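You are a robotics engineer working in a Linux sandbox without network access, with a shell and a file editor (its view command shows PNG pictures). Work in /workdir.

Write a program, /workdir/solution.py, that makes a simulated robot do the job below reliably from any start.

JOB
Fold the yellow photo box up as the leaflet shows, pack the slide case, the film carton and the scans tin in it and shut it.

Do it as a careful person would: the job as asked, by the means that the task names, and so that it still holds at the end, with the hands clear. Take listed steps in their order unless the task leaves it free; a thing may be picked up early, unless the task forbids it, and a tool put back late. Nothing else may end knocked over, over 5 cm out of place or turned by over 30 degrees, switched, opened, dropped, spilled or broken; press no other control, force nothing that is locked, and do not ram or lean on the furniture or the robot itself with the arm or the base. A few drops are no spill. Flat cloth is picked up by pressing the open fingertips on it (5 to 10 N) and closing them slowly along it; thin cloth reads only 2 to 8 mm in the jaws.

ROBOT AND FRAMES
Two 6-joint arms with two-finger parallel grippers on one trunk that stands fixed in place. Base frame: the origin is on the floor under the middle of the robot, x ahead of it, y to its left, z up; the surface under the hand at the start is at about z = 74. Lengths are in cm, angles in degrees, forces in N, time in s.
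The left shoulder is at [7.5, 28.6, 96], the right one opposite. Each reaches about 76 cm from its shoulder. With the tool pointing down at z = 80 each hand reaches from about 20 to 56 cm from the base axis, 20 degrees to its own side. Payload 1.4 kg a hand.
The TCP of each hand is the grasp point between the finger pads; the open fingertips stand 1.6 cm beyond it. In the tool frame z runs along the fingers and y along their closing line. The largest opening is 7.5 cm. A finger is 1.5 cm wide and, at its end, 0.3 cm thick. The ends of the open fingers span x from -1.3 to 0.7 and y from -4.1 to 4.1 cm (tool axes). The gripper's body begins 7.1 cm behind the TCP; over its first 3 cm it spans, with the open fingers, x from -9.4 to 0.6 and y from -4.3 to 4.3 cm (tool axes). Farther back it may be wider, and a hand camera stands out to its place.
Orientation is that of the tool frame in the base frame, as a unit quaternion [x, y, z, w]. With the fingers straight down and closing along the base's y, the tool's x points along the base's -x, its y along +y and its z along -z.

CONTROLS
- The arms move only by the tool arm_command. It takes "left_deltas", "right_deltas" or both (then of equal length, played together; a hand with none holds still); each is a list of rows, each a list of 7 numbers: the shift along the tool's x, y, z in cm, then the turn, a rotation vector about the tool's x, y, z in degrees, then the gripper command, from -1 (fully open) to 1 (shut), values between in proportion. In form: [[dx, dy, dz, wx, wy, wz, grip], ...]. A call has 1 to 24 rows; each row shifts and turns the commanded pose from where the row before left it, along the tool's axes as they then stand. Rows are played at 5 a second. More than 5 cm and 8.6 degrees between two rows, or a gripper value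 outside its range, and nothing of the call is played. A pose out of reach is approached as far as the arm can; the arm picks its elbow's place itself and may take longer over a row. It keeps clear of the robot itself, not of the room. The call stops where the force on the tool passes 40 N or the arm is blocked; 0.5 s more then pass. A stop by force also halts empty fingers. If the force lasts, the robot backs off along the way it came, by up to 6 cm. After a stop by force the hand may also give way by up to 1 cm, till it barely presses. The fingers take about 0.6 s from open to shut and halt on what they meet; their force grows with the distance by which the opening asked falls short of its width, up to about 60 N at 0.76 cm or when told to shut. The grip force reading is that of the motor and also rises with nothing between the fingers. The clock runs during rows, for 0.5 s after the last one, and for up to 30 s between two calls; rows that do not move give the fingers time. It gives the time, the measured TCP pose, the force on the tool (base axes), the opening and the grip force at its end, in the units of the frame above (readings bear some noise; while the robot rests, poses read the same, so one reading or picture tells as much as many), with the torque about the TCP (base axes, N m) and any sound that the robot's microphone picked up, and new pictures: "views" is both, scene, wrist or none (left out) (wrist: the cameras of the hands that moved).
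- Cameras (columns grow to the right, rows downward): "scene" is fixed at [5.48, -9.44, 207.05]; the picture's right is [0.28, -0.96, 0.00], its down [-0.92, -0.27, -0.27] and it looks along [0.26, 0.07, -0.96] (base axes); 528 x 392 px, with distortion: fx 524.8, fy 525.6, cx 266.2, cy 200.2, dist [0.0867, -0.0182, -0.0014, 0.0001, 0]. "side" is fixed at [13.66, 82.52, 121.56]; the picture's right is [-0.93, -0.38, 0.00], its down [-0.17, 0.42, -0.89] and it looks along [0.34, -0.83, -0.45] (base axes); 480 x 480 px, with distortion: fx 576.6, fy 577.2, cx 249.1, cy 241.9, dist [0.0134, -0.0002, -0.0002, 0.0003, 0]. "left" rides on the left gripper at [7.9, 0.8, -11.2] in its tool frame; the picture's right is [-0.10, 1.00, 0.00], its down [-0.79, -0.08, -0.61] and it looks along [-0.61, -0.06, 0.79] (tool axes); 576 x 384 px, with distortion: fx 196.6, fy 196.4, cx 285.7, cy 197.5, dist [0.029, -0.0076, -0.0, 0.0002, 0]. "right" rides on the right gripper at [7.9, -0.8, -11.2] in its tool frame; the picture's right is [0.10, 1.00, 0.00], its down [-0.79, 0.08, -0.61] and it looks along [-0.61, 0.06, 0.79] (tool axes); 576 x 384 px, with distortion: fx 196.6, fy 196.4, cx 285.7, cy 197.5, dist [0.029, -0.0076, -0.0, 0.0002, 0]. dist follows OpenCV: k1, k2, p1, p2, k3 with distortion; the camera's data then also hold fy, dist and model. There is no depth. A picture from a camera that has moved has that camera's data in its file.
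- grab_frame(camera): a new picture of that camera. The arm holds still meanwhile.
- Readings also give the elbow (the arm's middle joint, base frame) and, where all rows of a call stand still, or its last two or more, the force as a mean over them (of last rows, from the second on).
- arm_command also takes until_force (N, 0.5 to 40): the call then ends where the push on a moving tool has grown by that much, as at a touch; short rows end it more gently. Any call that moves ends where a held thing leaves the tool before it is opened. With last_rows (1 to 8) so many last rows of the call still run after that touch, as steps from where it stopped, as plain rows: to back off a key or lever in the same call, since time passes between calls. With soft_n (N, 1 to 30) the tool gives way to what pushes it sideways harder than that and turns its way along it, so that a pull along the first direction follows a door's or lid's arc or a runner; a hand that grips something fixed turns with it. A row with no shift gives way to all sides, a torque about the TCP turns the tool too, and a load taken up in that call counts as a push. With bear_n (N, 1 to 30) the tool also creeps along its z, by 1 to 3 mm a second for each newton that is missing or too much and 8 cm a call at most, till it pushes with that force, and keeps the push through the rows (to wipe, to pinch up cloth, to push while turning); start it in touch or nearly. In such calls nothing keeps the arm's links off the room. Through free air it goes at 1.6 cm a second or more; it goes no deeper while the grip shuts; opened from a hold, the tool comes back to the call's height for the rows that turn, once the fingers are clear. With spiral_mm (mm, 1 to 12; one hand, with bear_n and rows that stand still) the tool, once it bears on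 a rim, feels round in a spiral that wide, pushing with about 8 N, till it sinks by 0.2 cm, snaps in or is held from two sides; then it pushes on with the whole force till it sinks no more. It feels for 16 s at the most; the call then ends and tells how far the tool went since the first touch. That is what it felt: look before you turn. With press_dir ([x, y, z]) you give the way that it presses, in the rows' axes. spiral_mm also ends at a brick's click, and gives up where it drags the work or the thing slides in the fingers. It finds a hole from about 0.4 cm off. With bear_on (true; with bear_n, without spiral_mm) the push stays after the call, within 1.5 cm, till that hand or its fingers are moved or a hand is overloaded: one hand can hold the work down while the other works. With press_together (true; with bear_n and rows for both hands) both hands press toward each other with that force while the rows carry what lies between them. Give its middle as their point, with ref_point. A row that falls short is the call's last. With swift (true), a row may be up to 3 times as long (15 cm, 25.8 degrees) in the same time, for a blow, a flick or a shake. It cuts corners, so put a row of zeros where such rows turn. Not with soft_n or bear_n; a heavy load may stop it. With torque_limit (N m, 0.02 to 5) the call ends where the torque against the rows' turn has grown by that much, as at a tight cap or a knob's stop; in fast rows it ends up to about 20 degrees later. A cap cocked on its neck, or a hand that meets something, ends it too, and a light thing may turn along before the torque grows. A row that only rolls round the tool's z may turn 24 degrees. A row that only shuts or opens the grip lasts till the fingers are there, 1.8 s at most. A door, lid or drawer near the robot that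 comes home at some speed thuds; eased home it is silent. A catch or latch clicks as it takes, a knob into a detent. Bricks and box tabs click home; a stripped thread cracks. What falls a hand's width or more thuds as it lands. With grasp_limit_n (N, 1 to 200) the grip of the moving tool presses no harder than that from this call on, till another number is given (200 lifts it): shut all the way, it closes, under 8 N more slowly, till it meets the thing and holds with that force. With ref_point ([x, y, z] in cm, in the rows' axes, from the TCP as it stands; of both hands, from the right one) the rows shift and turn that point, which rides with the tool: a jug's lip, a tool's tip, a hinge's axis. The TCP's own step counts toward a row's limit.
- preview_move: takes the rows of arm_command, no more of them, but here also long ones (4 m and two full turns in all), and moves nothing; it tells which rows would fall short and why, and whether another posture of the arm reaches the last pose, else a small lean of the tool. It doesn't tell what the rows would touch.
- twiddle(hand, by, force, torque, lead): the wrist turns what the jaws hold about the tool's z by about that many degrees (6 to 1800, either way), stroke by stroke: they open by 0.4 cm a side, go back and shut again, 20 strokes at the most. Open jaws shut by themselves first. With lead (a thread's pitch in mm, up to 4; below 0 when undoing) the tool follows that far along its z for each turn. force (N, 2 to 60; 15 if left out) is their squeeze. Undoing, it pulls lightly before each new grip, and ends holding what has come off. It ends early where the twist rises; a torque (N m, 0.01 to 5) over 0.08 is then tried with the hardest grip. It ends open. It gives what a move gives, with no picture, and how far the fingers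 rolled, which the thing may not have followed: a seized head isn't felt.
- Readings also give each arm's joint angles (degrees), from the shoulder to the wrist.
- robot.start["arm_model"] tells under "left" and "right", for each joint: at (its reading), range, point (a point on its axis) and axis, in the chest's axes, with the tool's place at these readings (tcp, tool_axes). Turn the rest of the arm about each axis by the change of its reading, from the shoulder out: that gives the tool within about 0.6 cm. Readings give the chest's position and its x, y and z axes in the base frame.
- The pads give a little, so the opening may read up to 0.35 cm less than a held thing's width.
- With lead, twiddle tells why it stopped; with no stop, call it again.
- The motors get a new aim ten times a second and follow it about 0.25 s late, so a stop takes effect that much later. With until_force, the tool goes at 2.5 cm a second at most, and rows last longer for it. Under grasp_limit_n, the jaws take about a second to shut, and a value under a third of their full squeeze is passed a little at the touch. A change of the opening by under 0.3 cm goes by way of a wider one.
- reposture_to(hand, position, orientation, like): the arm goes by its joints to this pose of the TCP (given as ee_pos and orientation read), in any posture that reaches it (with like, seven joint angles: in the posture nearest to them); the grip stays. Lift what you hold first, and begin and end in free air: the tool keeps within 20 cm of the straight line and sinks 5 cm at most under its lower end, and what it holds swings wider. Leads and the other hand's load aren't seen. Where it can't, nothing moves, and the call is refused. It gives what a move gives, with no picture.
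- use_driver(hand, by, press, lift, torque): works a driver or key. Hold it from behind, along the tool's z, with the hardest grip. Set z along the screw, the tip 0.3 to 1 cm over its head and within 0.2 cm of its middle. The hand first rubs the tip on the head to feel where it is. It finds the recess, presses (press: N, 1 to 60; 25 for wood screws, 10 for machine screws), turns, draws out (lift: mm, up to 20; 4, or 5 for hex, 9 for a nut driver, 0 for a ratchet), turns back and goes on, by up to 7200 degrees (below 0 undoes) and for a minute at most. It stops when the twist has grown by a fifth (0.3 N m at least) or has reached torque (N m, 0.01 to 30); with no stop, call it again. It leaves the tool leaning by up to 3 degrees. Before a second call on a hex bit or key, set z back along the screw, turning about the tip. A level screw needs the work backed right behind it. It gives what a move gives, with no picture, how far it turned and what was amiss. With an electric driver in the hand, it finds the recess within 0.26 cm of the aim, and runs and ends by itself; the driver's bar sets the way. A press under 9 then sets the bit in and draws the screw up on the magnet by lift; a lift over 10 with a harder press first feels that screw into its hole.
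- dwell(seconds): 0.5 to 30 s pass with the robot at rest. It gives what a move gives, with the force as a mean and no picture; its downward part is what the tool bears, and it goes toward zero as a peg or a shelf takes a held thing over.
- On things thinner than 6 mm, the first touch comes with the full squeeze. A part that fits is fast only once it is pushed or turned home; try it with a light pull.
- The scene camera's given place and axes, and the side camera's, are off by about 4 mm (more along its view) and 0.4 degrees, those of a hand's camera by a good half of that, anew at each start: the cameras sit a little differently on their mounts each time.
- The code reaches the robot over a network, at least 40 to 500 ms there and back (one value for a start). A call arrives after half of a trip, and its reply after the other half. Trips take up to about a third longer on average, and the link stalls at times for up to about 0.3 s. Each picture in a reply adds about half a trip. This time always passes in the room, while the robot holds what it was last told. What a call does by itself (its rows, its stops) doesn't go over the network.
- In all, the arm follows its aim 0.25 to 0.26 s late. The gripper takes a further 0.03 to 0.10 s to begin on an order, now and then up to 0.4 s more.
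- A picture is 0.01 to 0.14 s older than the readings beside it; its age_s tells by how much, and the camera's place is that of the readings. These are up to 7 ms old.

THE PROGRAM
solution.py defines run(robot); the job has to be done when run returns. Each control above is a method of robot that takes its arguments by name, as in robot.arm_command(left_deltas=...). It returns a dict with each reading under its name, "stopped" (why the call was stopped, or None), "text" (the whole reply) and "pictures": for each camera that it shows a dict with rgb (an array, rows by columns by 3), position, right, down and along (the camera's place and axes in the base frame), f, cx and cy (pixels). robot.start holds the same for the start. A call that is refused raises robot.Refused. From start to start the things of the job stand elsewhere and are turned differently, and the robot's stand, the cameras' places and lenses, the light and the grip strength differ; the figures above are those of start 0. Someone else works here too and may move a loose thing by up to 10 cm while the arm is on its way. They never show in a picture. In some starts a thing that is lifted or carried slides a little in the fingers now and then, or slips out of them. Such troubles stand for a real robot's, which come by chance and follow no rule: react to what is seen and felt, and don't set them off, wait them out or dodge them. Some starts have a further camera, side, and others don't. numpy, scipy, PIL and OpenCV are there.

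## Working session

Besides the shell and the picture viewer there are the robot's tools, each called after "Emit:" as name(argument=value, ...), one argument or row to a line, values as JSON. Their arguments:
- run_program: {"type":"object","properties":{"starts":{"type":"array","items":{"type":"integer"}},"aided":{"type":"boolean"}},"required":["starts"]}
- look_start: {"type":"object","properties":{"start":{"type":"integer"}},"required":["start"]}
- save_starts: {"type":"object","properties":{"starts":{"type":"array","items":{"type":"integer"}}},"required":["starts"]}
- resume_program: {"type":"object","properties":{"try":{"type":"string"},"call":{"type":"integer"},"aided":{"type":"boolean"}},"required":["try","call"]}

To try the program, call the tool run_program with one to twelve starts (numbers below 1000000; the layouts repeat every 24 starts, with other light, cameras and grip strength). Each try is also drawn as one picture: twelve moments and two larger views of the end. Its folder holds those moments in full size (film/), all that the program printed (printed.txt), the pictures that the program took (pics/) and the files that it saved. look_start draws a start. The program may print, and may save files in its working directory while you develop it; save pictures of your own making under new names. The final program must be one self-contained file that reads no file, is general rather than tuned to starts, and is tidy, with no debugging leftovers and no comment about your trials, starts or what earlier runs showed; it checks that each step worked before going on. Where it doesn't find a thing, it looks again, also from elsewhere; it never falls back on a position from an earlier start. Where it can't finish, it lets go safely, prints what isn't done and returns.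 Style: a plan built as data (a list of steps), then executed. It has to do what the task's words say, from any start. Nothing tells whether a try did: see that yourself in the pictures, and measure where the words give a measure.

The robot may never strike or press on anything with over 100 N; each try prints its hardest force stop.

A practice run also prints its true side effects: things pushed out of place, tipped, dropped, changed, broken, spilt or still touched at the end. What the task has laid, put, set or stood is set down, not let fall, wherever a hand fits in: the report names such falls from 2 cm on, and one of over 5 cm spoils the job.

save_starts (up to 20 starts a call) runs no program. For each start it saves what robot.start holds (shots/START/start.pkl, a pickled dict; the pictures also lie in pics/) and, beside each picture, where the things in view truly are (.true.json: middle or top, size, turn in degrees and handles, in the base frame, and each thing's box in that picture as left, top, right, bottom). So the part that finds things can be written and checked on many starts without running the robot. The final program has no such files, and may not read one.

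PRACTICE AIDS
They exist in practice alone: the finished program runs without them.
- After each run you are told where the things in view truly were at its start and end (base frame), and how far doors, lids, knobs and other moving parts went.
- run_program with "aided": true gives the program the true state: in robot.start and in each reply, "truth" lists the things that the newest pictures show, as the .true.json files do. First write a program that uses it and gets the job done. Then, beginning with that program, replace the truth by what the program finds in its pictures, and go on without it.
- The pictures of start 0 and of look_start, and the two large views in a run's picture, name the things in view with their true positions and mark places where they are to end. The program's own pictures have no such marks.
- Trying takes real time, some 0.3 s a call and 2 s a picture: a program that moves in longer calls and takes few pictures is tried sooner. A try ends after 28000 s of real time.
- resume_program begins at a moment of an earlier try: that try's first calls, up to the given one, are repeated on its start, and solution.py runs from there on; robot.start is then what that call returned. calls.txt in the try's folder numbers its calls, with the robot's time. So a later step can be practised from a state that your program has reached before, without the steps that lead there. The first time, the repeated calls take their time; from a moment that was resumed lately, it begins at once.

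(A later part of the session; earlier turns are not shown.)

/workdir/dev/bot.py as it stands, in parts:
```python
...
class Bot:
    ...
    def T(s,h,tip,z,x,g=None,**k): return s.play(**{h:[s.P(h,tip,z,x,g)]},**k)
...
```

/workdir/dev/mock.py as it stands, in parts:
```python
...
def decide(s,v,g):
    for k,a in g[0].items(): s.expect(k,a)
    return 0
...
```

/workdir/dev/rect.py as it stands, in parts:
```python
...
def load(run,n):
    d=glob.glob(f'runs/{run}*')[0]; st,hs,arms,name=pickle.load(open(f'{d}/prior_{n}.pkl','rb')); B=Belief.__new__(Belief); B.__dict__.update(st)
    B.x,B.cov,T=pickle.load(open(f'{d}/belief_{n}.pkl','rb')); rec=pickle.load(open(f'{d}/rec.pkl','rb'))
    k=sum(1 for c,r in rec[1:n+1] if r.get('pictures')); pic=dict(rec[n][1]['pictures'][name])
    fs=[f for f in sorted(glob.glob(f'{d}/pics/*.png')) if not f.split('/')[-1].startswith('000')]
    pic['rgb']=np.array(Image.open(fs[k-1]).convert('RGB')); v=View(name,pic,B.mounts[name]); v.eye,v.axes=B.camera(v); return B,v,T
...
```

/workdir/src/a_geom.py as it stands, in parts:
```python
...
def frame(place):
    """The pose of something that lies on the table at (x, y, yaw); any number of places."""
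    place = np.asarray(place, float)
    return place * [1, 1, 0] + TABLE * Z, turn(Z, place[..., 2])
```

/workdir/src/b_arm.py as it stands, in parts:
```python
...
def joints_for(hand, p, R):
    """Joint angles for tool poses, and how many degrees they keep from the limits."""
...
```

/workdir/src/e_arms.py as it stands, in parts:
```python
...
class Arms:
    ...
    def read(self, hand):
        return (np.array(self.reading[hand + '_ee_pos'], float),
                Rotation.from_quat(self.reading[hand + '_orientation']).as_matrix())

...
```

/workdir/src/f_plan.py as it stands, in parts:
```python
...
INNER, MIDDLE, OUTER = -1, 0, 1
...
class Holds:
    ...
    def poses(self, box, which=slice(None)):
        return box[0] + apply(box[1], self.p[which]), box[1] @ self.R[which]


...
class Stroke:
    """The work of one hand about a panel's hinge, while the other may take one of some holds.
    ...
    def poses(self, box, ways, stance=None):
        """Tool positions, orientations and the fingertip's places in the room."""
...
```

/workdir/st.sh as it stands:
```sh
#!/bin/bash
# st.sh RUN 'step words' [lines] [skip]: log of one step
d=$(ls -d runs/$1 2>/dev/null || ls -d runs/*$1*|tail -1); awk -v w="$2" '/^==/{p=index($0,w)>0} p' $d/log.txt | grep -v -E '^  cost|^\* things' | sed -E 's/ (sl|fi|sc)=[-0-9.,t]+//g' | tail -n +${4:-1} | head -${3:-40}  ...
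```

```bash
cd /workdir && ./st.sh 046_start12 'fold the back wall' 30 | tail -n 13; ./st.sh 046_start4 'fold the back wall' 30 | tail -n 11; echo; ./st.sh 046_start13 'shut the lid' 45 | tail -n 22; sed -n '/^class Belief/,/^def best_place/p' src/d_vision.py
```

```text
444 l a-9.6 I[13.6 5.7] O[13.8 5.6] r-33 F[0 -0 1] g3.5 / [4.3 -6.5 5.7][2 -1 14] 
445 l a-10.0 I[10.9 1.8] O[11.0 1.6] r-33 F[-0 0 1] g3.5 / [4.3 -6.5 5.7][2 -2 13] 
446 l a-8.1 I[10.8 1.6] r-33 F[1 2 1] g0.3 / [4.3 -6.5 5.7][1 -2 13] LW=92 B=35.4,8.3,2
447 l a-8.0 I[9.5 6.0] r-10 F[-0 -1 -4] g0.3 / [4.3 -6.6 5.7][2 -4 15] BW=15 LID=6 B=35.4,8.3,2,z74.4,t2
448 l a-8.2 I[7.0 9.1] r12 F[-1 3 0] g0.3 / [4.3 -6.6 5.7][1 -3 15] BW=34 LID=9 B=35.4,8.4,2,z74.5,t3
449 l a-8.3 I[3.4 11.2] r28 F[-2 4 -2] g0.3 / [4.3 -6.6 5.7][2 -5 15] BW=60 LID=0 B=35.3,8.3,3,z74.4,t2
450 l a-8.6 I[0.3 11.6] r32 F[-3 5 -1] g0.3 / [4.3 -6.6 5.7][0 -4 15] BW=76 LID=-3 LW=91 B=35.2,8.2,4,z74.4,t2
451 l a-9.0 I[-2.5 10.9] r34 F[-4 5 -1] g0.3 / [4.3 -6.6 5.7][2 -3 14] LID=-4 LW=90 B=35.0,7.9,6
452 l a-9.1 I[-2.5 10.9] r33 F[-1 2 0] g0.3 / [4.3 -6.6 5.7][1 -3 13] B=35.0,7.8,6
453 l a-10.2 I[-3.2 10.4] O[-3.0 10.5] r32 F[-1 1 -0] g3.5 / [4.3 -6.6 5.7][1 -3 14] BW=37 LID=-1 LW=78
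454 l a-9.8 I[-3.5 13.2] O[-3.4 13.2] r21 F[2 -3 -1] g3.5 / [4.3 -6.6 5.7][1 -3 14] RBE=90 B=34.9,7.8,6
455 r [4.8 -7.6 11.7] F[0 -1 -2] g0.0 / [-8.1 4.1 13.1][2 -3 -0] LFE=90 RFE=90 BW=36 B=35.1,7.6,5
456 look left moved [-0.5 -0.5 3.5] err [0.3 0.4 -0.1] 220 WT:90>90(81) IW:90>90(98) LW:91>84(78) 
404 l a-9.7 I[13.8 5.8] O[13.9 5.7] r-33 F[-2 -0 1] g3.5 / [4.1 -6.5 5.5][2 -2 12] 
405 l a-9.8 I[11.2 1.9] O[11.3 1.7] r-33 F[0 -0 2] g3.5 / [4.1 -6.5 5.5][0 -1 13] 
406 l a-8.2 I[11.2 1.6] r-33 F[-2 0 -0] g0.3 / [4.1 -6.5 5.5][1 -2 13] BW=1 LID=-1 LW=93
407 l a-8.4 I[9.8 5.7] r-10 F[-0 -0 -4] g0.3 / [4.1 -6.6 5.6][2 -5 15] LFE=91 BW=15 LID=6 LW=92 B=44.9,3.9,-9,z74.4,t2
408 l a-8.4 I[7.0 9.2] r13 F[-2 2 -0] g0.3 / [4.1 -6.7 5.5][0 -4 14] BW=37 B=44.9,4.0,-9,z74.4,t2
409 l a-8.5 I[3.3 11.1] r28 F[-3 4 -1] g0.3 / [4.1 -6.6 5.5][2 -4 15] BW=62 LID=2
410 l a-8.6 I[-0.0 11.5] r32 F[-4 5 -1] g0.3 / [4.1 -6.6 5.5][1 -4 15] LID=-1 B=44.8,3.9,-9,z74.4,t2
411 l a-8.7 I[-2.6 11.0] r33 F[-4 7 -0] g0.3 / [4.1 -6.6 5.5][2 -4 14] LID=2 LW=91 B=44.7,3.8,-8,z74.4,t2
412 l a-8.9 I[-2.8 10.9] r33 F[-3 4 0] g0.3 / [4.1 -6.6 5.5][0 -3 13] B=44.6,3.7,-7,z74.3,t1
413 l a-10.4 I[-2.9 11.0] O[-2.7 11.0] r33 F[-3 2 -0] g3.5 / [4.1 -6.5 5.5][0 -2 13] LFE=90 RFE=90 RBE=88 BW=37 B=44.6,3.8,-7
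414 l a-9.5 I[-3.5 13.2] O[-3.3 13.2] r21 F[3 -3 1] g3.5 / [4.1 -6.5 5.5][1 -2 13] 

466 l a-0.0 I[-3.3 9.6] r-39 F[-2 3 2] g0.0 / [-0.1 -7.3 5.4][-1 -2 15] LID=39
467 l a0.0 I[-4.0 8.9] r-38 F[-0 1 3] g0.0 / [-0.1 -7.3 5.4][-2 -3 14] LID=49
468 l a0.0 I[-4.5 8.1] r-38 F[-1 0 4] g0.0 / [-0.1 -7.3 5.4][-2 -3 15] LID=59
469 l a0.0 I[-4.5 8.1] r-38 F[0 1 2] g0.0 / [-0.1 -7.3 5.4][-1 -3 15] 
470 r [0.1 -11.8 12.3] F[1 1 -1] g0.0 / [0.0 3.2 8.1][0 1 2] RBE=90 LID=58 B=31.3,3.9,-3
471 look right moved [0.2 -0.0 0.3] err [0.9 -0.0 -0.1] 289 RBE:82>82(90) 
472 l a-0.1 I[-4.6 7.5] r-38 F[-2 0 3] g0.0 / [-0.1 -11.8 12.4][-0 0 -0] LID=66
473 r [0.1 -8.7 10.2] F[-3 -2 1] g0.0 / [-0.1 3.0 7.5][-2 1 4] 
474 r [-0.0 -5.7 8.2] F[-1 -5 1] g0.0 / [-0.1 3.3 7.3][-2 4 4] LFE=90 LBE=89 RBE=89 BW=86 LID=74 FLAP=113
475 l a-0.1 I[-4.7 6.9] r-38 F[-1 4 6] g0.0 / [-0.0 -6.0 7.3][0 -4 1] BW=87 LID=76 FLAP=116
476 l a-0.2 I[-5.1 6.6] r-39 F[-1 6 9] g0.0 / [-0.1 -6.8 6.7][0 -4 -0] LBE=90 RBE=90 BW=90 LID=77 FLAP=105 B=31.3,3.8,-3
477 l a-0.1 I[-5.0 6.5] r-38 F[-0 5 10] g0.0 / [-0.0 -6.9 6.6][-3 -5 -1] LID=79 FLAP=104
478 r [-0.0 -11.8 12.2] F[1 0 -1] g0.0 / [-0.1 2.8 6.0][-1 1 3] RBE=89 BW=87 LID=89 FLAP=90
* decide 0 BW=89 LID=87 FLAP=93 
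480 l a-0.2 I[-5.2 5.4] r-39 F[-2 6 14] g0.0 / [-0.2 -11.8 12.2][1 0 -2] LS=90 RS=90 LBE=93 RBE=93 BW=91 LID=92 FLAP=88 B=31.4,3.7,-3
481 l a-0.2 I[-5.2 5.4] r-39 F[-3 4 11] g0.0 / [-0.2 -11.7 12.2][1 0 -1]
482 l a-0.2 I[-5.2 5.3] r-39 F[-1 3 13] g0.0 / [-0.2 -11.7 12.2][0 0 -1] 
483 l a-0.1 I[-5.2 5.3] r-39 F[-2 2 10] g0.0 / [-0.2 -11.7 12.4][0 1 -0] B=31.4,3.6,-4
484 l a-0.1 I[-4.9 6.3] r-37 F[1 -1 -2] g0.0 / [-0.2 -11.7 12.4][0 -0 -1] LBE=90 RBE=90 BW=88 LID=94 FLAP=85
485 l a0.1 I[-2.0 11.8] r-37 F[0 -1 -1] g0.0 / [-0.2 -11.7 12.4][1 -0 0] 
486 l a-0.1 I[-1.9 11.9] r-37 F[0 -0 -1] g0.0 
* decide 0 BW=86 LID=94 FLAP=88 
class Belief:
    """Gaussian estimate of the box (place, hinge angles) and of the errors of arms and cameras."""

    def __init__(self, start):
        self.slots, mean, spread = {}, [], []
        parts = [('box', [0] * 3, [50] * 3)] + [(name, [0], [0.2]) for name in HINGES]
        for hand in HANDS:
            parts += [((hand, 'joints'), [0, 0, 0, -1, 0, 0], [0.7, 0.8, 1.0, 2.5, 1.5, 2.0]),
                      ((hand, 'stand'), [0, 0, 0, 0, -0.8, 0], [0.3, 0.3, 0.3, 0.5, 0.5, 0.2]),
                      ((hand, 'mount'), [0] * 6, [0.2] * 3 + [0.25] * 3), ((hand, 'play'), [0] * 6, [1] * 6)]
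        parts += [(('scene', 'mount'), [0] * 6, [0.5] * 3 + [0.4] * 3), (('scene', 'play'), [0] * 6, [1] * 6)]
        for key, value, sigma in parts:
            self.slots[key] = np.arange(len(mean), len(mean) + len(value))
            mean += value
            spread += sigma
        self.x, self.cov = np.array(mean, float), np.diag(np.square(spread))
        self.mounts = {'scene': None}
        for hand in HANDS:
            R = Rotation.from_quat(start[hand + '_orientation']).as_matrix()
            picture = start['pictures'][hand]
            self.mounts[hand] = R.T @ np.subtract(picture['position'], start[hand + '_ee_pos']), R.T @ camera_axes(picture)

    def __getitem__(self, key):
        return self.x[self.slots[key]]

    def expect(self, key, value=None, spread=None):
        """Sets a part of the estimate and forgets how it depended on the rest."""
        i = self.slots[key]
        if value is not None:
            self.x[i] = value
        if spread is not None:
            self.cov[i], self.cov[:, i] = 0, 0
            self.cov[i, i] = np.square(spread)

    def loosen(self, key, spread):
        i = self.slots[key]
        self.cov[i, i] += np.square(spread)

    def angles(self):
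        return {name: float(self[name][0]) for name in HINGES}

    def box(self):
        return frame(self['box'])

    def true_pose(self, hand, q):
        """Where the tool truly is when its joints read q."""
        p, R = tool_pose(hand, q + self[hand, 'joints'])
        stand, play = self[hand, 'stand'], self[hand, 'play']
        lean = turn(stand[3:])
        return (p - TABLE * Z) @ lean.T + TABLE * Z + stand[:3] + play[:3], turn(play[3:]) @ lean @ R

    def reading_for(self, hand, p, R):
        """What the joints read when the tool truly is at this pose."""
        stand, play = self[hand, 'stand'], self[hand, 'play']
        lean = turn(stand[3:])
        q, _ = joints_for(hand, (p - TABLE * Z - stand[:3] - play[:3]) @ lean + TABLE * Z, lean.T @ turn(-play[3:]) @ R)
        return q - self[hand, 'joints']

    def camera(self, view):
        mount = self[view.name, 'mount']
        if view.name == 'scene':
            mount = mount + self['scene', 'play']
            return view.pose[0] + mount[:3], turn(mount[3:]) @ view.pose[1]
        p, R = self.true_pose(view.name, view.joints)
        offset, axes = self.mounts[view.name]
        return p + R @ (offset + mount[:3]), R @ turn(mount[3:]) @ axes

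    def camera_in_box(self, view):
        (eye, axes), (p, R) = self.camera(view), self.box()
        return (eye - p) @ R, R.T @ axes

    def camera_rates(self, view):
        """How the camera shifts and turns in the box frame as each part of the estimate grows."""
        eye, axes = self.camera_in_box(view)
        shifts, spins = np.zeros((2, len(self.x), 3))
        for key, slot in self.slots.items():
            for i in slot if key == 'box' or key[0] == view.name else ():
                self.x[i] += 0.01
                moved = self.camera_in_box(view)
                self.x[i] -= 0.01
                shifts[i], spins[i] = (moved[0] - eye) / 0.01, np.radians(rotvec(moved[1] @ axes.T)) / 0.01
        return shifts, spins

    def outline(self, view, names, rated=True):
        """The edges of the named panels as the view should show them.

        Gives their points, the outward direction across each (one pixel long), whether card lies
        behind it, and how many pixels it moves outward as each part of the estimate grows.
        """
        poses = panel_poses(self.angles())
        eye, axes = self.camera_in_box(view)
        points = card_points(poses, 'rim', names)
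        owner = np.concatenate([[name] * len(PANELS[name].rim) for name in names])
        outward = np.vstack([PANELS[name].rim_normals @ poses[name][1].T for name in names])
        upward = np.array([poses[name][1][:, 2] for name in owner])
        across = unit(np.cross(np.cross(upward, outward), points - eye))
        across *= np.sign((across * outward).sum(1))[:, None]
        points = points + upward * np.sign((across * upward).sum(1))[:, None] * CARD / 2
        distance = norm(points - eye)
        pixel = (distance / view.picture['f'])[:, None]
        behind = card_depth(poses, eye, unit(points + across * 0.06 - eye))
        free = (behind > distance + 0.7) & (card_depth(poses, eye, unit(points - eye)) > distance - 0.7)
        backed = np.isfinite(card_depth(poses, eye, unit(points + across * pixel * 3 - eye)))
        free &= backed == np.isfinite(behind)
        local = (points - eye) @ axes
        free &= view.sample(view.clear, local) > 0.9
        shifts, spins = self.camera_rates(view) if rated else np.zeros((2, len(self.x), 3))
        rates = -across @ shifts.T - np.cross(points - eye, across) @ spins.T
        for name in names:
            mine, hinge = owner == name, name
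            while hinge != 'base':
                p, R = poses[hinge]
                arm = points[mine] - p - R @ PANELS[hinge].hinge
                rates[mine, self.slots[hinge][0]] = np.radians(np.cross(arm, across[mine]) @ R @ PANELS[hinge].axis)
                hinge = PANELS[hinge].parent
        return local[free], (across * pixel @ axes)[free], backed[free], (rates / pixel)[free], owner[free]

    def fit(self, view, hinges=()):
        """Updates the estimate from the card's edges; gives the share of them that was found."""
        self.expect((view.name, 'play'), 0, [0.15] * 3 + [0.1 if view.name == 'scene' else 0.35] * 3)
        if hinges:
            prior, cov = self.x.copy(), self.cov.copy()
            self.match(view, [name for name in PANELS if not any(name in family(hinge) for hinge in hinges)])
            angles = [self.search(view, hinge) for hinge in hinges]
            self.x, self.cov = prior, cov
            for hinge, angle in zip(hinges, angles):
                self.expect(hinge, angle, 3)
        return self.match(view, list(PANELS))

    def decide(self, view, guesses):
        """Fits the view with each of several sets of hinge angles, keeps the best fit and gives its number."""
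        prior, results = (self.x, self.cov), []
        for angles in guesses:
            self.x, self.cov = prior[0].copy(), prior[1].copy()
            for name, angle in angles.items():
                self.expect(name, angle, 3)
            merit = sum(1.5 * good - 0.5 * total for good, total in self.seen.values()) if self.fit(view) else -np.inf
            results.append((merit, self.x, self.cov))
        best = max(range(len(guesses)), key=lambda i: results[i][0])
        self.x, self.cov = results[best][1:]
        return best

    def search(self, view, hinge):
        """Sets a hinge to the angle that explains the view best, nearness to the expected one counting a little."""
        expected, scores = self[hinge][0], {}
        for angle in np.arange(0, 121, 3.0):
            self.expect(hinge, angle)
            local, across, backed = self.outline(view, family(hinge), False)[:3]
            offset, found = find_edges(view, local, across, backed, np.full(len(local), 5), 5)
            support = np.where(found, 1 - abs(offset) / 8, -0.5) * np.where(backed, 0.5, 1)
            scores[angle] = support.sum() - abs(angle - expected) / 8
        self.expect(hinge, max(scores, key=scores.get))
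        return self[hinge][0]

    def match(self, view, names):
        prior, stiffness, cov = self.x.copy(), np.linalg.inv(self.cov), self.cov
        for widest in (30, 22, 14, 9, 6, 4, 3):
            local, across, backed, rates, owner = self.outline(view, names)
            if len(local) < 30:
                break
            reach = np.clip(3 * np.sqrt(((rates @ self.cov) * rates).sum(1)), 3, widest)
            offset, found = find_edges(view, local, across, backed, reach, widest)
            step = np.zeros(len(prior))
            for scale in (2, 1, 0.5, 0.5):
                miss = offset - rates @ step
                weight = found / (1 + (miss / (scale * reach)) ** 2) ** 2 / (0.8 * reach) ** 2
                information = stiffness + rates.T @ (rates * weight[:, None])
                step = np.linalg.solve(information, rates.T @ (weight * offset) + stiffness @ (prior - self.x))
            self.x += step
            cov = np.linalg.inv(information)
        else:
            good = found & (abs(miss) < 2)
            share = good[~backed].sum() / max((~backed).sum(), 40)
            self.seen = {name: (int(good[owner == name].sum()), int((owner == name).sum())) for name in PANELS}
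            if share > 0.5:
                self.cov = cov
                return share
        self.x = prior
        return 0.0


def find_edges(view, local, across, backed, reach, widest):
    """For each expected edge point: how many pixels outward it truly lies, and whether it was found."""
    steps = np.arange(-widest - 3, widest + 3.1, 0.5)
    line = local[:, None] + across[:, None] * steps[:, None]
    yellow, tint, light = (view.sample(image, line) for image in (view.yellow, view.tint, view.light))
    windows = np.lib.stride_tricks.sliding_window_view(np.stack([yellow, tint, light]), 13, axis=-1)
    inner, outer = windows[..., :6].mean(-1), windows[..., 7:].mean(-1)
    shade = np.minimum(abs(inner[2] - outer[2]) / (inner[2] + outer[2] + 10) * 12, 1.2) * np.minimum(inner[0], outer[0])
    score = np.nan_to_num(np.where(backed[:, None], shade, inner[0] - outer[0]))
    away = abs(steps[6:-6]) / reach[:, None]
    best = np.where(away > 1, -1, score - 0.2 * away).argmax(1)
    rows = np.arange(len(best))
    profile = np.nan_to_num(np.where(backed[:, None], windows[2][rows, best], windows[1][rows, best]))
    drop = profile[:, :1] - profile[:, -1:]
    inside = np.clip((profile - profile[:, -1:]) / np.where(abs(drop) < 1, 1, drop), 0, 1)
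    return steps[best] + 0.5 * (inside.sum(1) - 0.5), score[rows, best] > 0.45


def best_place(score, middle, span, step):
```

```bash
cd /workdir
sed -n 1,12p dev/why.py; cat > /tmp/lean.py <<'E'
import glob
exec(''.join(open(f).read() for f in sorted(glob.glob('/workdir/src/[a-h]_*.py'))))
for tw,sg in ((180,-1),(0,1)):
  for yaw in (-30,-15,0,15,30):
    print('twist',tw,'yaw',yaw)
    for y in (-10,-2,6,14):
      row=[]
      for x in (28,31,34,37,40,43,46):
        s=Stroke('front wall',[[0,-.5,1.6,0,1,MIDDLE],[0,-3.5,4.2,-5,4.2,INNER]],np.array([[-5.*sg,27*sg,0,tw]]),())
        p,R,t=s.poses(frame((x,y,yaw)),s.ways,s.stances)
        row.append(joints_for('right',p,R)[1].min())
      print('  y',y,np.round(row).astype(int))
    if yaw==0: print(t[0,0]-[x,y,74],(p[0,0]+R[0,0]@[-8.6,0,-8.5])-[x,y,74])
  if tw==180: continue
  break
E
python3 /tmp/lean.py | head -28; python3 - <<'E'
import pickle,numpy as np
r=pickle.load(open('/workdir/runs/046_start2/rec.pkl','rb'))
for i in range(219,226): 
    c,x=r[i]; print(i,{k:(len(v) if isinstance(v,list) else v) for k,v in c[1].items()},x.get('right_joint angles') or [v for k,v in x.items() if 'right' in k and 'joint' in k],x['right_grip_force'])
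E
```

```text
# why.py START x y yaw [first step]: costs of all steps at a place
import sys
A=sys.argv[1:]; sys.argv=['x',A[0]]; exec(open('dev/mock.py').read().split("t0=time.time()")[0])
job=Job(M); job.survey(); plan=make_plan(job); P=np.array(A[1:4],float); print('leaflet',job.leaflet,'table near edge',[next(x for x in np.arange(10,60,.5) if job.table.outside(np.array([x,y]))<0) for y in (-10,5,20)])
for s in plan:
    if 'pack' in s.words and 'case' not in s.words: continue
    k=s.stroke; print(s.words[5:18],'%.0f/%.0f'%(k.rough_costs(P[None])[0],job.consider(k,frame(P),job.things)[0]),'' if job.supported(k,P) else 'UNSUP','' if job.fits(P[None])[0] else 'NOFIT',end='| ')
    for n,a in s.leaves.items(): job.belief.expect(n,a)
print()
twist 180 yaw -30
  y -10 [43 48 43 39 34 28 22]
  y -2 [51 49 44 39 33 27 20]
  y 6 [43 46 41 36 29 22 12]
  y 14 [ 34  38  35  28  20  -9 -31]
twist 180 yaw -15
  y -10 [43 38 34 29 24 18 10]
  y -2 [43 38 33 28 22 14  5]
  y 6 [ 39  34  29  22  15   4 -24]
  y 14 [ 32  26  19   9 -20 -39 -59]
twist 180 yaw 0
  y -10 [35 31 26 21 15  8 -2]
  y -2 [ 33  28  23  17  10   1 -21]
  y 6 [ 28  23  16   9  -4 -28 -50]
  y 14 [ 17  10  -3 -28 -47 -67 -88]
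[-5.   -7.15  1.6 ] [ 7.24796016 -7.15        6.6948476 ]
twist 180 yaw 15
  y -10 [ 29  25  20  14   7  -2 -19]
  y -2 [ 25  20  14   8  -1 -19 -41]
  y 6 [ 17  12   4 -11 -31 -52 -74]
  y 14 [   1  -19  -35  -53  -73  -93 -115]
twist 180 yaw 30
  y -10 [ 25  20  15   9   1 -14 -33]
  y -2 [ 18  13   7  -2 -18 -37 -59]
  y 6 [  7   0 -17 -31 -51 -72 -95]
  y 14 [ -26  -41  -58  -77  -97 -118 -140]
twist 0 yaw -30
  y -10 [22 16 10  5  1 -2 -5]
219 {'right_deltas': 17} [43.4, 66.1, 0.0, 46.5, 55.1, 81.6, 37.0] 0.6
220 {'right_deltas': 1, 'grasp_limit_n': 20} [44.6, 71.7, 0.0, 35.5, 62.5, 85.0, 38.3] 0.6
221 {'left_deltas': 4} [44.6, 71.3, 0.0, 36.9, 61.8, 85.5, 38.4] 0.7
222 {'right_deltas': 2} [46.3, 82.0, 0.0, 17.9, 75.6, 89.7, 38.8] 3.2
223 {'right_deltas': 2} [46.1, 83.4, 0.0, 15.1, 72.6, 89.1, 38.3] 2.3
224 {'right_deltas': 2} [45.9, 81.9, 0.0, 21.7, 69.9, 89.3, 38.1] 2.6
225 {'right_deltas': 1} [45.9, 82.5, 0.0, 19.3, 70.6, 89.3, 38.1] 2.0
```

```bash
cd /workdir && sed -n '/def set_aside/,$p' src/g_kmove.py; sed -n '/^class Thing/,$p' src/d_wthings.py
```

```text
    def set_aside(self, thing, busy):
        """Puts a thing on a free spot of the table, away from the busy points and handy for the right hand."""
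        for _ in range(4):
            spots = grid(np.arange(24, 60, 2.0), np.arange(-50, 50, 2.0), 0)
            free = busy.query(spots[:, :2])[0]
            good = (free > 7.5) & (self.table.outside(spots) < -5) & (self.leaflet_gap(spots) > 9)
            for other in self.things:
                good &= other is thing or other.packed is not None or norm((spots - other.place)[:, :2]) > 10
            costs = np.maximum(15 - free, 0) / 2 + norm((spots - [35, -27, 0]) / 12) + norm((spots - thing.place)[:, :2]) / 30
            costs += 2 * (self.table.outside(spots) > -7)
            best = np.flatnonzero(good)[np.argsort(costs[good])][:120]
            best = np.r_[best[:6], best[6::5]]
            spot, yaw = grid(best, np.arange(0, 360, 30)).T
            if len(best) and self.transfer(thing, spots[spot.astype(int)] + np.outer(yaw, Z), costs[spot.astype(int)]):
                return
            self.drag(thing.at(thing.place, thing.size * Z), 9 * unit(([35, -20, 0] - thing.place) * [1, 1, 0]), thing)
        raise Failed(f'the {thing.name} cannot be moved out of the way')

    def plan_transfer(self, thing, targets, costs, floor):
        """The cheapest way to take a thing to one of the targets: hand, grasp, target, carrying height and spheres."""
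        gp, gR, skew, grasp_costs = grasps(thing)
        room, best = self.room([thing], slack=0.7), (np.inf,) + (None,) * 5
        targets = np.c_[targets[:, :2], thing.place[2] + (targets[:, 2] - thing.place[2] + 180) % 360 - 180]
        routes = np.linspace(thing.place, targets, 9, axis=1)
        for height in (7.3, 12) if floor else (4.8, 7.3, 12):
            clear = room.tree.query(thing.at(routes, thing.body[::23], height))[0].min((1, 2)) > 0.9
            for hand in HANDS:
                p, R = frame(thing.place + np.outer(skew, Z))
                p, R = (p + apply(R, gp))[:, None] + np.outer([height, 0], Z), np.repeat((R @ gR)[:, None], 2, 1)
                numbers, pick_costs, _ = postures(hand, p, R, OPEN, grasp_costs, room)
                k, t = grid(np.arange(min(len(numbers), 26)), np.flatnonzero(clear)).astype(int).T
                p, R = frame(routes[t][:, [0, 4, 8, 8]])
                p = p + apply(R, gp[numbers[k], None]) + np.outer([height] * 3 + [floor], Z)
                cost, _, i, spheres, _ = choose(p, R @ gR[numbers[k], None], np.full(4, thing.size[1] + 1), pick_costs[k] + costs[t], room, hands=[hand])
                if cost < best[0]:
                    g = numbers[k[i]]
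                    best = cost, hand, (gp[g], gR[g], skew[g]), routes[t[i], -1], height, spheres
            if best[1]:
                break
        return best[1:]

    def transfer(self, thing, targets, costs, floor=0.0):
        """Picks a thing up and sets it down at the best of the targets (x, y, yaw); gives False if none can be reached."""
        hand, grasp, target, height, spheres = self.plan_transfer(thing, targets, costs, floor)
        if hand is None:
            return False

        def pose(places, lift):
            p, R = frame(places)
            return p + R @ grasp[0] + lift * Z, R @ grasp[1]

        self.make_way(OTHER[hand], spheres)
        self.go(hand, *pose(thing.place + grasp[2] * Z, height))
        self.arms.grip(hand, OPEN, rows=4)
        planned, box = thing.place, self.belief['box'].copy()
        self.spot(hand, thing)
        if norm((thing.place - planned) / [3, 3, 20]) > 1:
            raise Failed(f'the {thing.name} has moved')
        start, lying = thing.place + grasp[2] * Z, CARD * self.in_box(thing.place)
        self.arms.settle(hand, *pose(start, thing.size[2] + 0.3))
        self.arms.follow(hand, *pose(start, lying), speed=4, rest=1)
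        self.arms.grip(hand, 0.0, rows=6, grasp_limit_n=22)
        width = self.arms.gap(hand)
        if abs(width - thing.size[1] + 0.15) > 0.6:
            raise Failed(f'the {thing.name} is not in the jaws')
        self.arms.follow(hand, *pose(np.linspace(start, target, 7), height), speed=10, spin=30, rest=1)
        self.keeps(hand, thing, width)
        if floor:
            self.look(hand)
            target = self.in_room(self.in_box_frame(target, box))
        self.arms.settle(hand, *pose(target, height - 0.7))
        self.arms.settle(hand, *pose(target, floor + 1.3), within=0.25)
        self.keeps(hand, thing, width)
        self.arms.follow(hand, *pose(target, floor - 0.7), speed=2, until_force=7.0)
        self.arms.grip(hand, min(width + 1.1, OPEN), rows=4)
        self.arms.follow(hand, *pose(target, height), rest=1)
        thing.place = target
        self.spot(hand, thing)
        return True

    def keeps(self, hand, thing, width):
        if self.arms.gap(hand) < width - 0.7:
            raise Failed(f'the {thing.name} slipped out of the jaws')

    def in_box_frame(self, place, box=None):
        box = self.belief['box'] if box is None else box
        return (place - box) @ turn(Z, box[2])

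    def in_room(self, places):
        return self.belief['box'] + places @ self.belief.box()[1].T

    def in_box(self, place):
        return (abs(self.in_box_frame(place)[:2]) < [8.65, 7.65]).all()

    def spot(self, hand, thing):
        """Takes a close look at a thing through the camera of the hand that is over it."""
        view = self.view(hand)
        self.belief.fit(view)
        view.eye, view.axes = self.belief.camera(view)
        height, width = view.clear.shape
        rays = view.rays(grid(np.arange(1, height, 3), np.arange(1, width, 3))[:, ::-1]) @ view.axes.T
        eye = self.belief.camera_in_box(view)[0]
        depth = card_depth(panel_poses(self.belief.angles()), eye, rays @ self.belief.box()[1])
        hidden = np.isfinite(depth) & (eye[2] + np.nan_to_num(depth, posinf=0) * rays[:, 2] > thing.size[2] + 0.4)
        hidden = cv2.resize(hidden.reshape(len(range(1, height, 3)), -1).astype(np.float32), (width, height))
        place, merit = thing.fit(Colours(view, self.things), thing.place, 3, CARD * self.in_box(thing.place), hidden)
        if merit < 0.3:
            raise Failed(f'the {thing.name} is not where it was')
        thing.place = place

    def slots(self, thing):
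        """Free places for a thing in the box frame and their costs; the slots may be mirrored either way."""
        places = grid(np.arange(-4.3, 4.4, 0.1), np.arange(-3.4, 4, 0.1), [0] if thing.round else [0, 90])
        corners = thing.at(places, thing.corners[:len(thing.corners) // 2])
        good = ((abs(corners[..., :2] - [0, 0.3]) < [6.6, 5.5]).all((1, 2)))
        places, packed = places[good], [other for other in self.things if other.packed is not None]

        def misplaced(thing, places, mirror):
            off = places - thing.slot * mirror - [0, 0.3, 0]
            return norm(off[..., :2]) ** 2 + 4 * sind(off[..., 2]) ** 2 * (not thing.round)

        costs = np.min([misplaced(thing, places, mirror) + sum(misplaced(other, other.packed, mirror) for other in packed) / 4
                        for mirror in grid([-1, 1], [-1, 1], 1)], 0) / 2
        for other in packed:
            apart = np.maximum(Outline(other.at(other.packed, other.corners)).outside(thing.at(places, thing.corners)).min(1),
                               Outline(thing.corners).outside((other.at(other.packed, other.corners) - places[:, None] * [1, 1, 0]) @ turn(Z, places[:, 2])).min(1))
            middles = norm((places - other.packed)[:, :2])
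            costs += np.where((apart > 0.35) & (middles > 3.5), 6 * np.maximum(1.1 - apart, 0) ** 2, np.inf)
        picked = []
        for i in np.argsort(costs)[:np.isfinite(costs).sum()]:
            if len(picked) < 24 and all(norm((places[i] - places[j]) / [1, 1, 45]) > 0.55 for j in picked):
                picked.append(i)
        which, yaw = grid(picked, np.arange(0, 360, 30 if thing.round else 180)).T
        return places[which.astype(int)] + np.outer(yaw, Z), costs[which.astype(int)]

    def pack(self, thing):
        """Sets a thing down on the floor of the box, by way of a handier spot on the table if need be."""
        self.let_go()
        self.watch(self.view('scene'))
        self.within_reach(pack_stroke(), self.things)
        for _ in range(4):
            places, costs = self.slots(thing)
            if not self.transfer(thing, self.in_room(places), costs, CARD):
                p, R = self.belief.box()
                self.set_aside(thing, cKDTree((p + self.card()[::5] @ R.T)[:, :2]))
            elif (abs(thing.at(self.in_box_frame(thing.place), thing.corners)[:, :2] - [0, 0.3]) < [7.4, 6.3]).all():
                thing.packed = self.in_box_frame(thing.place)
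                return
        raise Failed(f'the {thing.name} does not lie well in the box')


class Thing:
    """One of the things to pack: a block, or a drum if it is round.  Its slot is its place in the box."""

    def __init__(self, name, size, colour, slot, round_=False):
        self.name, self.size, self.colour, self.slot, self.round = name, np.array(size), colour, np.array(slot), round_
        way = np.arange(0, 360, 15)
        rim = np.c_[cosd(way), sind(way), 0 * way] / 2 if round_ else grid([-0.5, 0.5], [-0.5, 0.5], [0])
        self.corners = np.vstack([rim, rim + Z]) * size
        body = grid(*[np.linspace(-0.5, 0.5, int(edge / 0.6) + 2) for edge in size])
        self.body = np.vstack([(body[norm(body[:, :2]) <= (0.5 if round_ else 1)] + Z / 2) * size, self.corners])
        self.place, self.packed = None, None

    def at(self, places, points, floor=0.0):
        """Where points of the thing are when it lies at each of the places."""
        p, R = frame(places)
        return p[..., None, :] + floor * Z + points @ transposed(R)

    def fit(self, colours, guess, span, floor=0.0, hidden=0.0):
        """The place within span of the guess where the thing covers the most of its colours, and how well it does."""
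        view, own = colours.view, colours.own[self]
        foreign = np.maximum(sum(colours.own.values()) - 2 * own, 0)
        image = (2 * np.minimum(own + colours.white * (1 - np.minimum(foreign, 1)), 1) - view.clear) * (1 - hidden)
        place, turns = np.array(guess, float), 90.0 * (not self.round)
        for count in (4, 2, 2, 2, 2):
            steps = np.linspace(-1, 1, 2 * count + 1)
            places = place + grid(steps * span, steps * span, np.unique(steps * turns))
            shapes = view.project(view.local(self.at(places, self.corners, floor)))
            best = cover(image, shapes).argmax()
            place, span, turns = places[best], span / count, turns / count
        shape = np.nan_to_num(shapes[best])
        shapes = np.array([shape, 1.4 * shape - 0.4 * shape.mean(0)])
        area, coloured, wrong, total, like = (cover(part, shapes) for part in (np.ones_like(own), own, foreign, image, np.maximum(image, 0)))
        return place, (total[0] - wrong[0] - like[1] + like[0] + min(2 * coloured[0], 0.3 * area[0])) / max(area[0], 30)

    def candidates(self, colours):
        """The places in a whole view that look like the thing, with their merits."""
        view, found = colours.view, []
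        patches = cv2.morphologyEx((colours.own[self] + colours.white > 0.55).astype(np.uint8), cv2.MORPH_OPEN, np.ones((3, 3)))
        _, _, stats, middles = cv2.connectedComponentsWithStats(patches)
        for area, middle in zip(stats[1:, cv2.CC_STAT_AREA], middles[1:]):
            ray = view.axes @ view.rays(middle)[0]
            distance = (TABLE + self.size[2] - view.eye[2]) / min(ray[2], -0.2)
            if 5 < area * (distance / view.picture['f']) ** 2 < 130:
                found.append(self.fit(colours, (view.eye + distance * ray) * [1, 1, 0], 3))
        return found


def make_things():
    return [Thing('slide case', (7.5, 5.5, 2.2), (-0.7, -0.1, 0.7), (-3.4, -0.9, 90)),
            Thing('film carton', (6.0, 3.8, 3.8), (-0.7, 1, -0.3), (3.3, -3.0, 0)),
            Thing('scans tin', (5.0, 5.0, 1.9), (1, -2, 1), (3.3, 2.7, 0), round_=True)]
```

```bash
cd /workdir && sed -n '/^class Outline/,/^def find_table/p' src/d_wthings.py | head -14; awk '/^==/{p=index($0,"pack the scans")>0} p' runs/046_start4/log.txt | grep -v cost | tail -n 12 | cut -c1-190; for s in 4 12 13; do grep -E '^\* pack' runs/046_start$s/log.txt | cut -c1-80; python3 - $s <<'E'
import pickle,sys,numpy as np
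r=pickle.load(open(f'/workdir/runs/046_start{sys.argv[1]}/rec.pkl','rb')); T={}
for c,x in r:
    t=x.get('truth') or []
    if isinstance(t,dict): t=t['things']
    T.update({a['name']:a for a in t})
b=T['yellow photo box']; a=np.radians(b['yaw']); R=np.array([[np.cos(a),-np.sin(a)],[np.sin(a),np.cos(a)]])
print([(n[:2],np.round((np.array(T[n]['centre'][:2])-b['centre'][:2])@R,1).tolist(),T[n]['centre'][2],round(T[n]['yaw']-b['yaw'])) for n in ('slide case','film carton','scans tin')])
E
done; python3 - <<'E'
import pickle,numpy as np
r=pickle.load(open('/workdir/runs/046_start13/rec.pkl','rb'))
for i in range(178,184):
    c,x=r[i]; print(i,c[0],c[1].get('hand'),x.get('stopped'),x.get('left_ee_pos'),x.get('left_joint angles'),x.get('left_elbow'),x.get('right_ee_pos'))
E
```

```text
class Outline:
    """The convex outline of some points, seen from above."""

    def __init__(self, points):
        self.sides = ConvexHull(points[:, :2]).equations

    def outside(self, points):
        """How far outside it the points lie; below zero within it."""
        return (points[..., :2] @ self.sides[:, :2].T + self.sides[:, 2]).max(-1)


def find_table(view, place):
482 r [0.4 -41.4 0.4] F[-3 -1 1] g4.8 sc=40.4,-37.2,75.0,51
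483 r [3.3 -9.1 7.8] F[-3 -3 -1] g4.8 sc=46.7,-5.8,82.6,121
484 r [3.8 -2.5 7.8] F[-3 -4 -0] g4.8 sc=47.9,0.6,82.6,135
485 look right moved [-0.0 -0.0 0.0] err [-0.6 0.1 0.0] 343 
486 r [3.9 -2.5 7.0] F[4 5 -0] g4.8 sc=47.8,0.6,81.6,135
487 r [4.0 -3.0 3.1] F[-4 -5 16] g4.8 sl=42.0,4.8,75.4,84 fi=48.3,5.7,77.2,174,t22 sc=47.9,0.2,78.2,135,t1
488 r [3.9 -2.9 2.8] F[-6 -5 28] g4.8 sc=48.0,0.2,78.1,135,t1
489 r [3.8 -3.1 2.3] F[-4 -6 29] g4.8 sl=42.1,4.8,75.4,84 fi=48.4,5.8,77.1,174,t22 sc=48.0,0.3,78.0,134,t1
490 r [4.0 -3.2 2.0] F[-6 -6 30] g4.8 B=44.6,3.4,-7 sl=42.1,4.9,75.4,84,t1 fi=48.5,5.9,77.1,174,t21 sc=48.2,0.2,77.9,134,t2
491 r [4.1 -2.9 0.3] F[-0 -0 6] g5.9 RBE=85 BW=36 B=44.9,3.1,-7 sl=42.5,4.8,75.4,84 fi=49.1,7.9,76.2,174 sc=48.4,-0.3,75.2,133
492 r [3.9 -2.8 7.8] F[-0 -2 -2] g6.0 
* spot sc[47.2 0.1 83.0]e[-1.2 0.4 -50.0]
* pack slide case right [-2.6 1.2 90.0] 7.3 tilt 8 skew 0
* pack film carton None None None None
* pack film carton right [3.3 2.6 -0.0] 7.3 tilt 24 skew 0
* pack scans tin right [3.6 -2.4 90.0] 7.3 tilt 0 skew 0
[('sl', [-2.7, 1.4], 75.4, 92), ('fi', [3.4, 5.1], 76.2, 181), ('sc', [4.0, -3.2], 75.2, 141)]
* pack slide case right [-2.6 -0.6 90.0] 7.3 tilt 0 skew 0
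* pack film carton right [3.3 -1.7 -0.0] 7.3 tilt 8 skew 0
* pack scans tin right [4.1 2.7 -30.0] 7.3 tilt 16 skew 0
[('sl', [-2.6, -1.1], 75.4, 90), ('fi', [3.7, -2.7], 76.2, 7), ('sc', [3.8, 2.4], 75.2, -172)]
* pack slide case right [-2.6 1.2 90.0] 7.3 tilt 8 skew 0
* pack film carton right [3.3 2.3 -0.0] 7.3 tilt 8 skew 0
* pack scans tin right [3.7 -2.5 90.0] 7.3 tilt 8 skew 0
* pack scans tin right [3.7 -2.5 180.0] 7.3 tilt 8 skew 0
[('sl', [-2.6, 0.7], 75.4, 91), ('fi', [3.2, 2.7], 76.2, 2), ('sc', [4.4, -2.7], 75.2, 46)]
178 arm_command None None [39.15, 4.36, 84.29] [34.7, 45.2, 0.0, 72.8, 61.3, 73.9, -34.2] [23.09, 18.22, 114.61] [28.38, 13.5, 75.96]
179 grab_frame None None None None None None
180 arm_command None None [39.07, 4.41, 84.31] [34.7, 45.2, 0.0, 72.7, 61.5, 73.9, -34.2] [23.09, 18.22, 114.61] [28.6, 13.68, 83.86]
181 reposture_to right stopped (left hand): the force on the tool passed its limit at 40 N (the readings are from after the stop) (forearm on the other arm); the commanded pose is now the measured one [43.34, 0.45, 84.97] [35.2, 44.8, 0.0, 71.7, 49.1, 73.1, -31.6] [22.9, 18.09, 114.69] [30.15, -6.15, 84.64]
182 reposture_to left None [25.39, 43.0, 96.95] [-28.9, -0.6, 0.0, 107.5, 72.6, 89.6, -28.6] [7.49, 30.8, 122.42] [30.63, -5.57, 84.49]
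183 reposture_to left None [32.51, 17.05, 82.89] [24.9, 16.7, 0.0, 120.7, 36.0, 95.0, 27.8] [14.71, 26.0, 121.32] [30.66, -5.58, 84.49]
```

```bash
cd /workdir && grep -E '^\* (decide|RECOVER)' runs/046_start4/log.txt | tail -n 5 | cut -c1-110; grep -B3 -A4 'RECOVER.*stay shut' runs/046_start4/log.txt | head -9 | cut -c1-150; sed -n '/^def best_place/,/^def leaflet_face/p' src/d_vision.py | head -60; ls runs/046_start4/pics | tail -n 6 | tr '\n' ' '; sed -n '/^class View/,/def hide/p' src/d_vision.py | head -30
```

```text
* decide 1 BW=87 LID=83 FLAP=95 
* RECOVER Failed('the lid does not stay shut')
* RECOVER Failed('there is no place for the box where the arms can do that')
* RECOVER Failed('there is no place for the box where the arms can do that')
* RECOVER Failed('there is no place for the box where the arms can do that')
539 l a-0.2 I[-2.1 11.9] r-38 F[1 -0 -1] g0.0 / [-0.8 -10.8 12.6][-0 -0 -0] 
540 l a-0.3 I[-2.1 12.0] r-38 F[2 0 -1] g0.0 
* decide 1 BW=87 LID=83 FLAP=95 
* RECOVER Failed('the lid does not stay shut')
544 look scene moved [0.3 -0.5 0.6] err [-0.4 -0.4 0.0] 493 LID:83>86(93) FLAP:95>96(87) 
* things 
* things 
* RECOVER Failed('there is no place for the box where the arms can do that')
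def best_place(score, middle, span, step):
    """The place (x, y, yaw) with the highest score, which is a function of many poses."""
    for _ in range(3):
        xs, ys, yaws = (m + np.arange(-s, s + 1e-6, d) for m, s, d in zip(middle, span, step))
        places = grid(yaws, xs, ys)[:, [1, 2, 0]]
        scores = np.concatenate([score(*frame(part)) for part in np.split(places, len(yaws))])
        middle, span, step = places[scores.argmax()], np.array(step), np.array(step) / 3
    return middle


def gathered(view, image, p, R, points):
    """The sum of an image over some points, for each of their poses."""
    return np.nan_to_num(view.sample(image, view.local(p[:, None] + points @ transposed(R)))).sum(1)


def find_box(view, angles, middle, span):
    """Rough place of the box, folded to these angles."""
    card, around = card_points(panel_poses(angles), 'face'), grid(np.arange(-18, 19, 2.0), np.arange(-23, 36, 2.0), 0)
    apart = cKDTree(card[:, :2]).query(around[:, :2])[0]
    ring, image = around[(apart > 1.2) & (apart < 3.5)], (2 * view.yellow - 1) * view.clear
    return best_place(lambda p, R: gathered(view, image, p, R, card[::9]) - gathered(view, image, p, R, ring), middle, span, (2.5, 2.5, 8))


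def leaflet_face(across, up):
607_scene.json 607_scene.png 608_scene.json 608_scene.png 609_scene.json 609_scene.png class View:
    """A picture, with the joint angles of the arm that took it."""

    def __init__(self, name, picture, mount):
        self.name, self.picture = name, picture
        self.pose = np.array(picture['position'], float), camera_axes(picture)
        if mount:
            R = self.pose[1] @ mount[1].T
            self.joints = joints_for(name, self.pose[0] - R @ mount[0], R)[0]
        self.rgb = picture['rgb'].astype(np.float32)
        red, green, blue = np.moveaxis(self.rgb, -1, 0)
        self.light = (red + green + blue) / 3
        self.tint = green - blue
        self.yellow = np.clip((self.tint / (3 * self.light + 20) - 0.12) / 0.12, 0, 1) * (red > 0.9 * green)
        self.clear = np.ones(self.light.shape, np.float32)
        self.eye, self.axes = self.pose

    def local(self, points):
        return (points - self.eye) @ self.axes

    def project(self, local):
        """Pixels of points given in the camera's axes; NaN where it cannot see them."""
        c = self.picture
        k1, k2, p1, p2, k3 = c['dist']
        depth = np.where(local[..., 2] > 0.4 * norm(local), local[..., 2], np.nan)
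        x, y = local[..., 0] / depth, local[..., 1] / depth
        r = x * x + y * y
        s = 1 + r * (k1 + r * (k2 + r * k3))
        return np.stack([c['cx'] + c['f'] * (x * s + 2 * p1 * x * y + p2 * (r + 2 * x * x)),
                         c['cy'] + c['fy'] * (y * s + 2 * p2 * x * y + p1 * (r + 2 * y * y))], -1)
```

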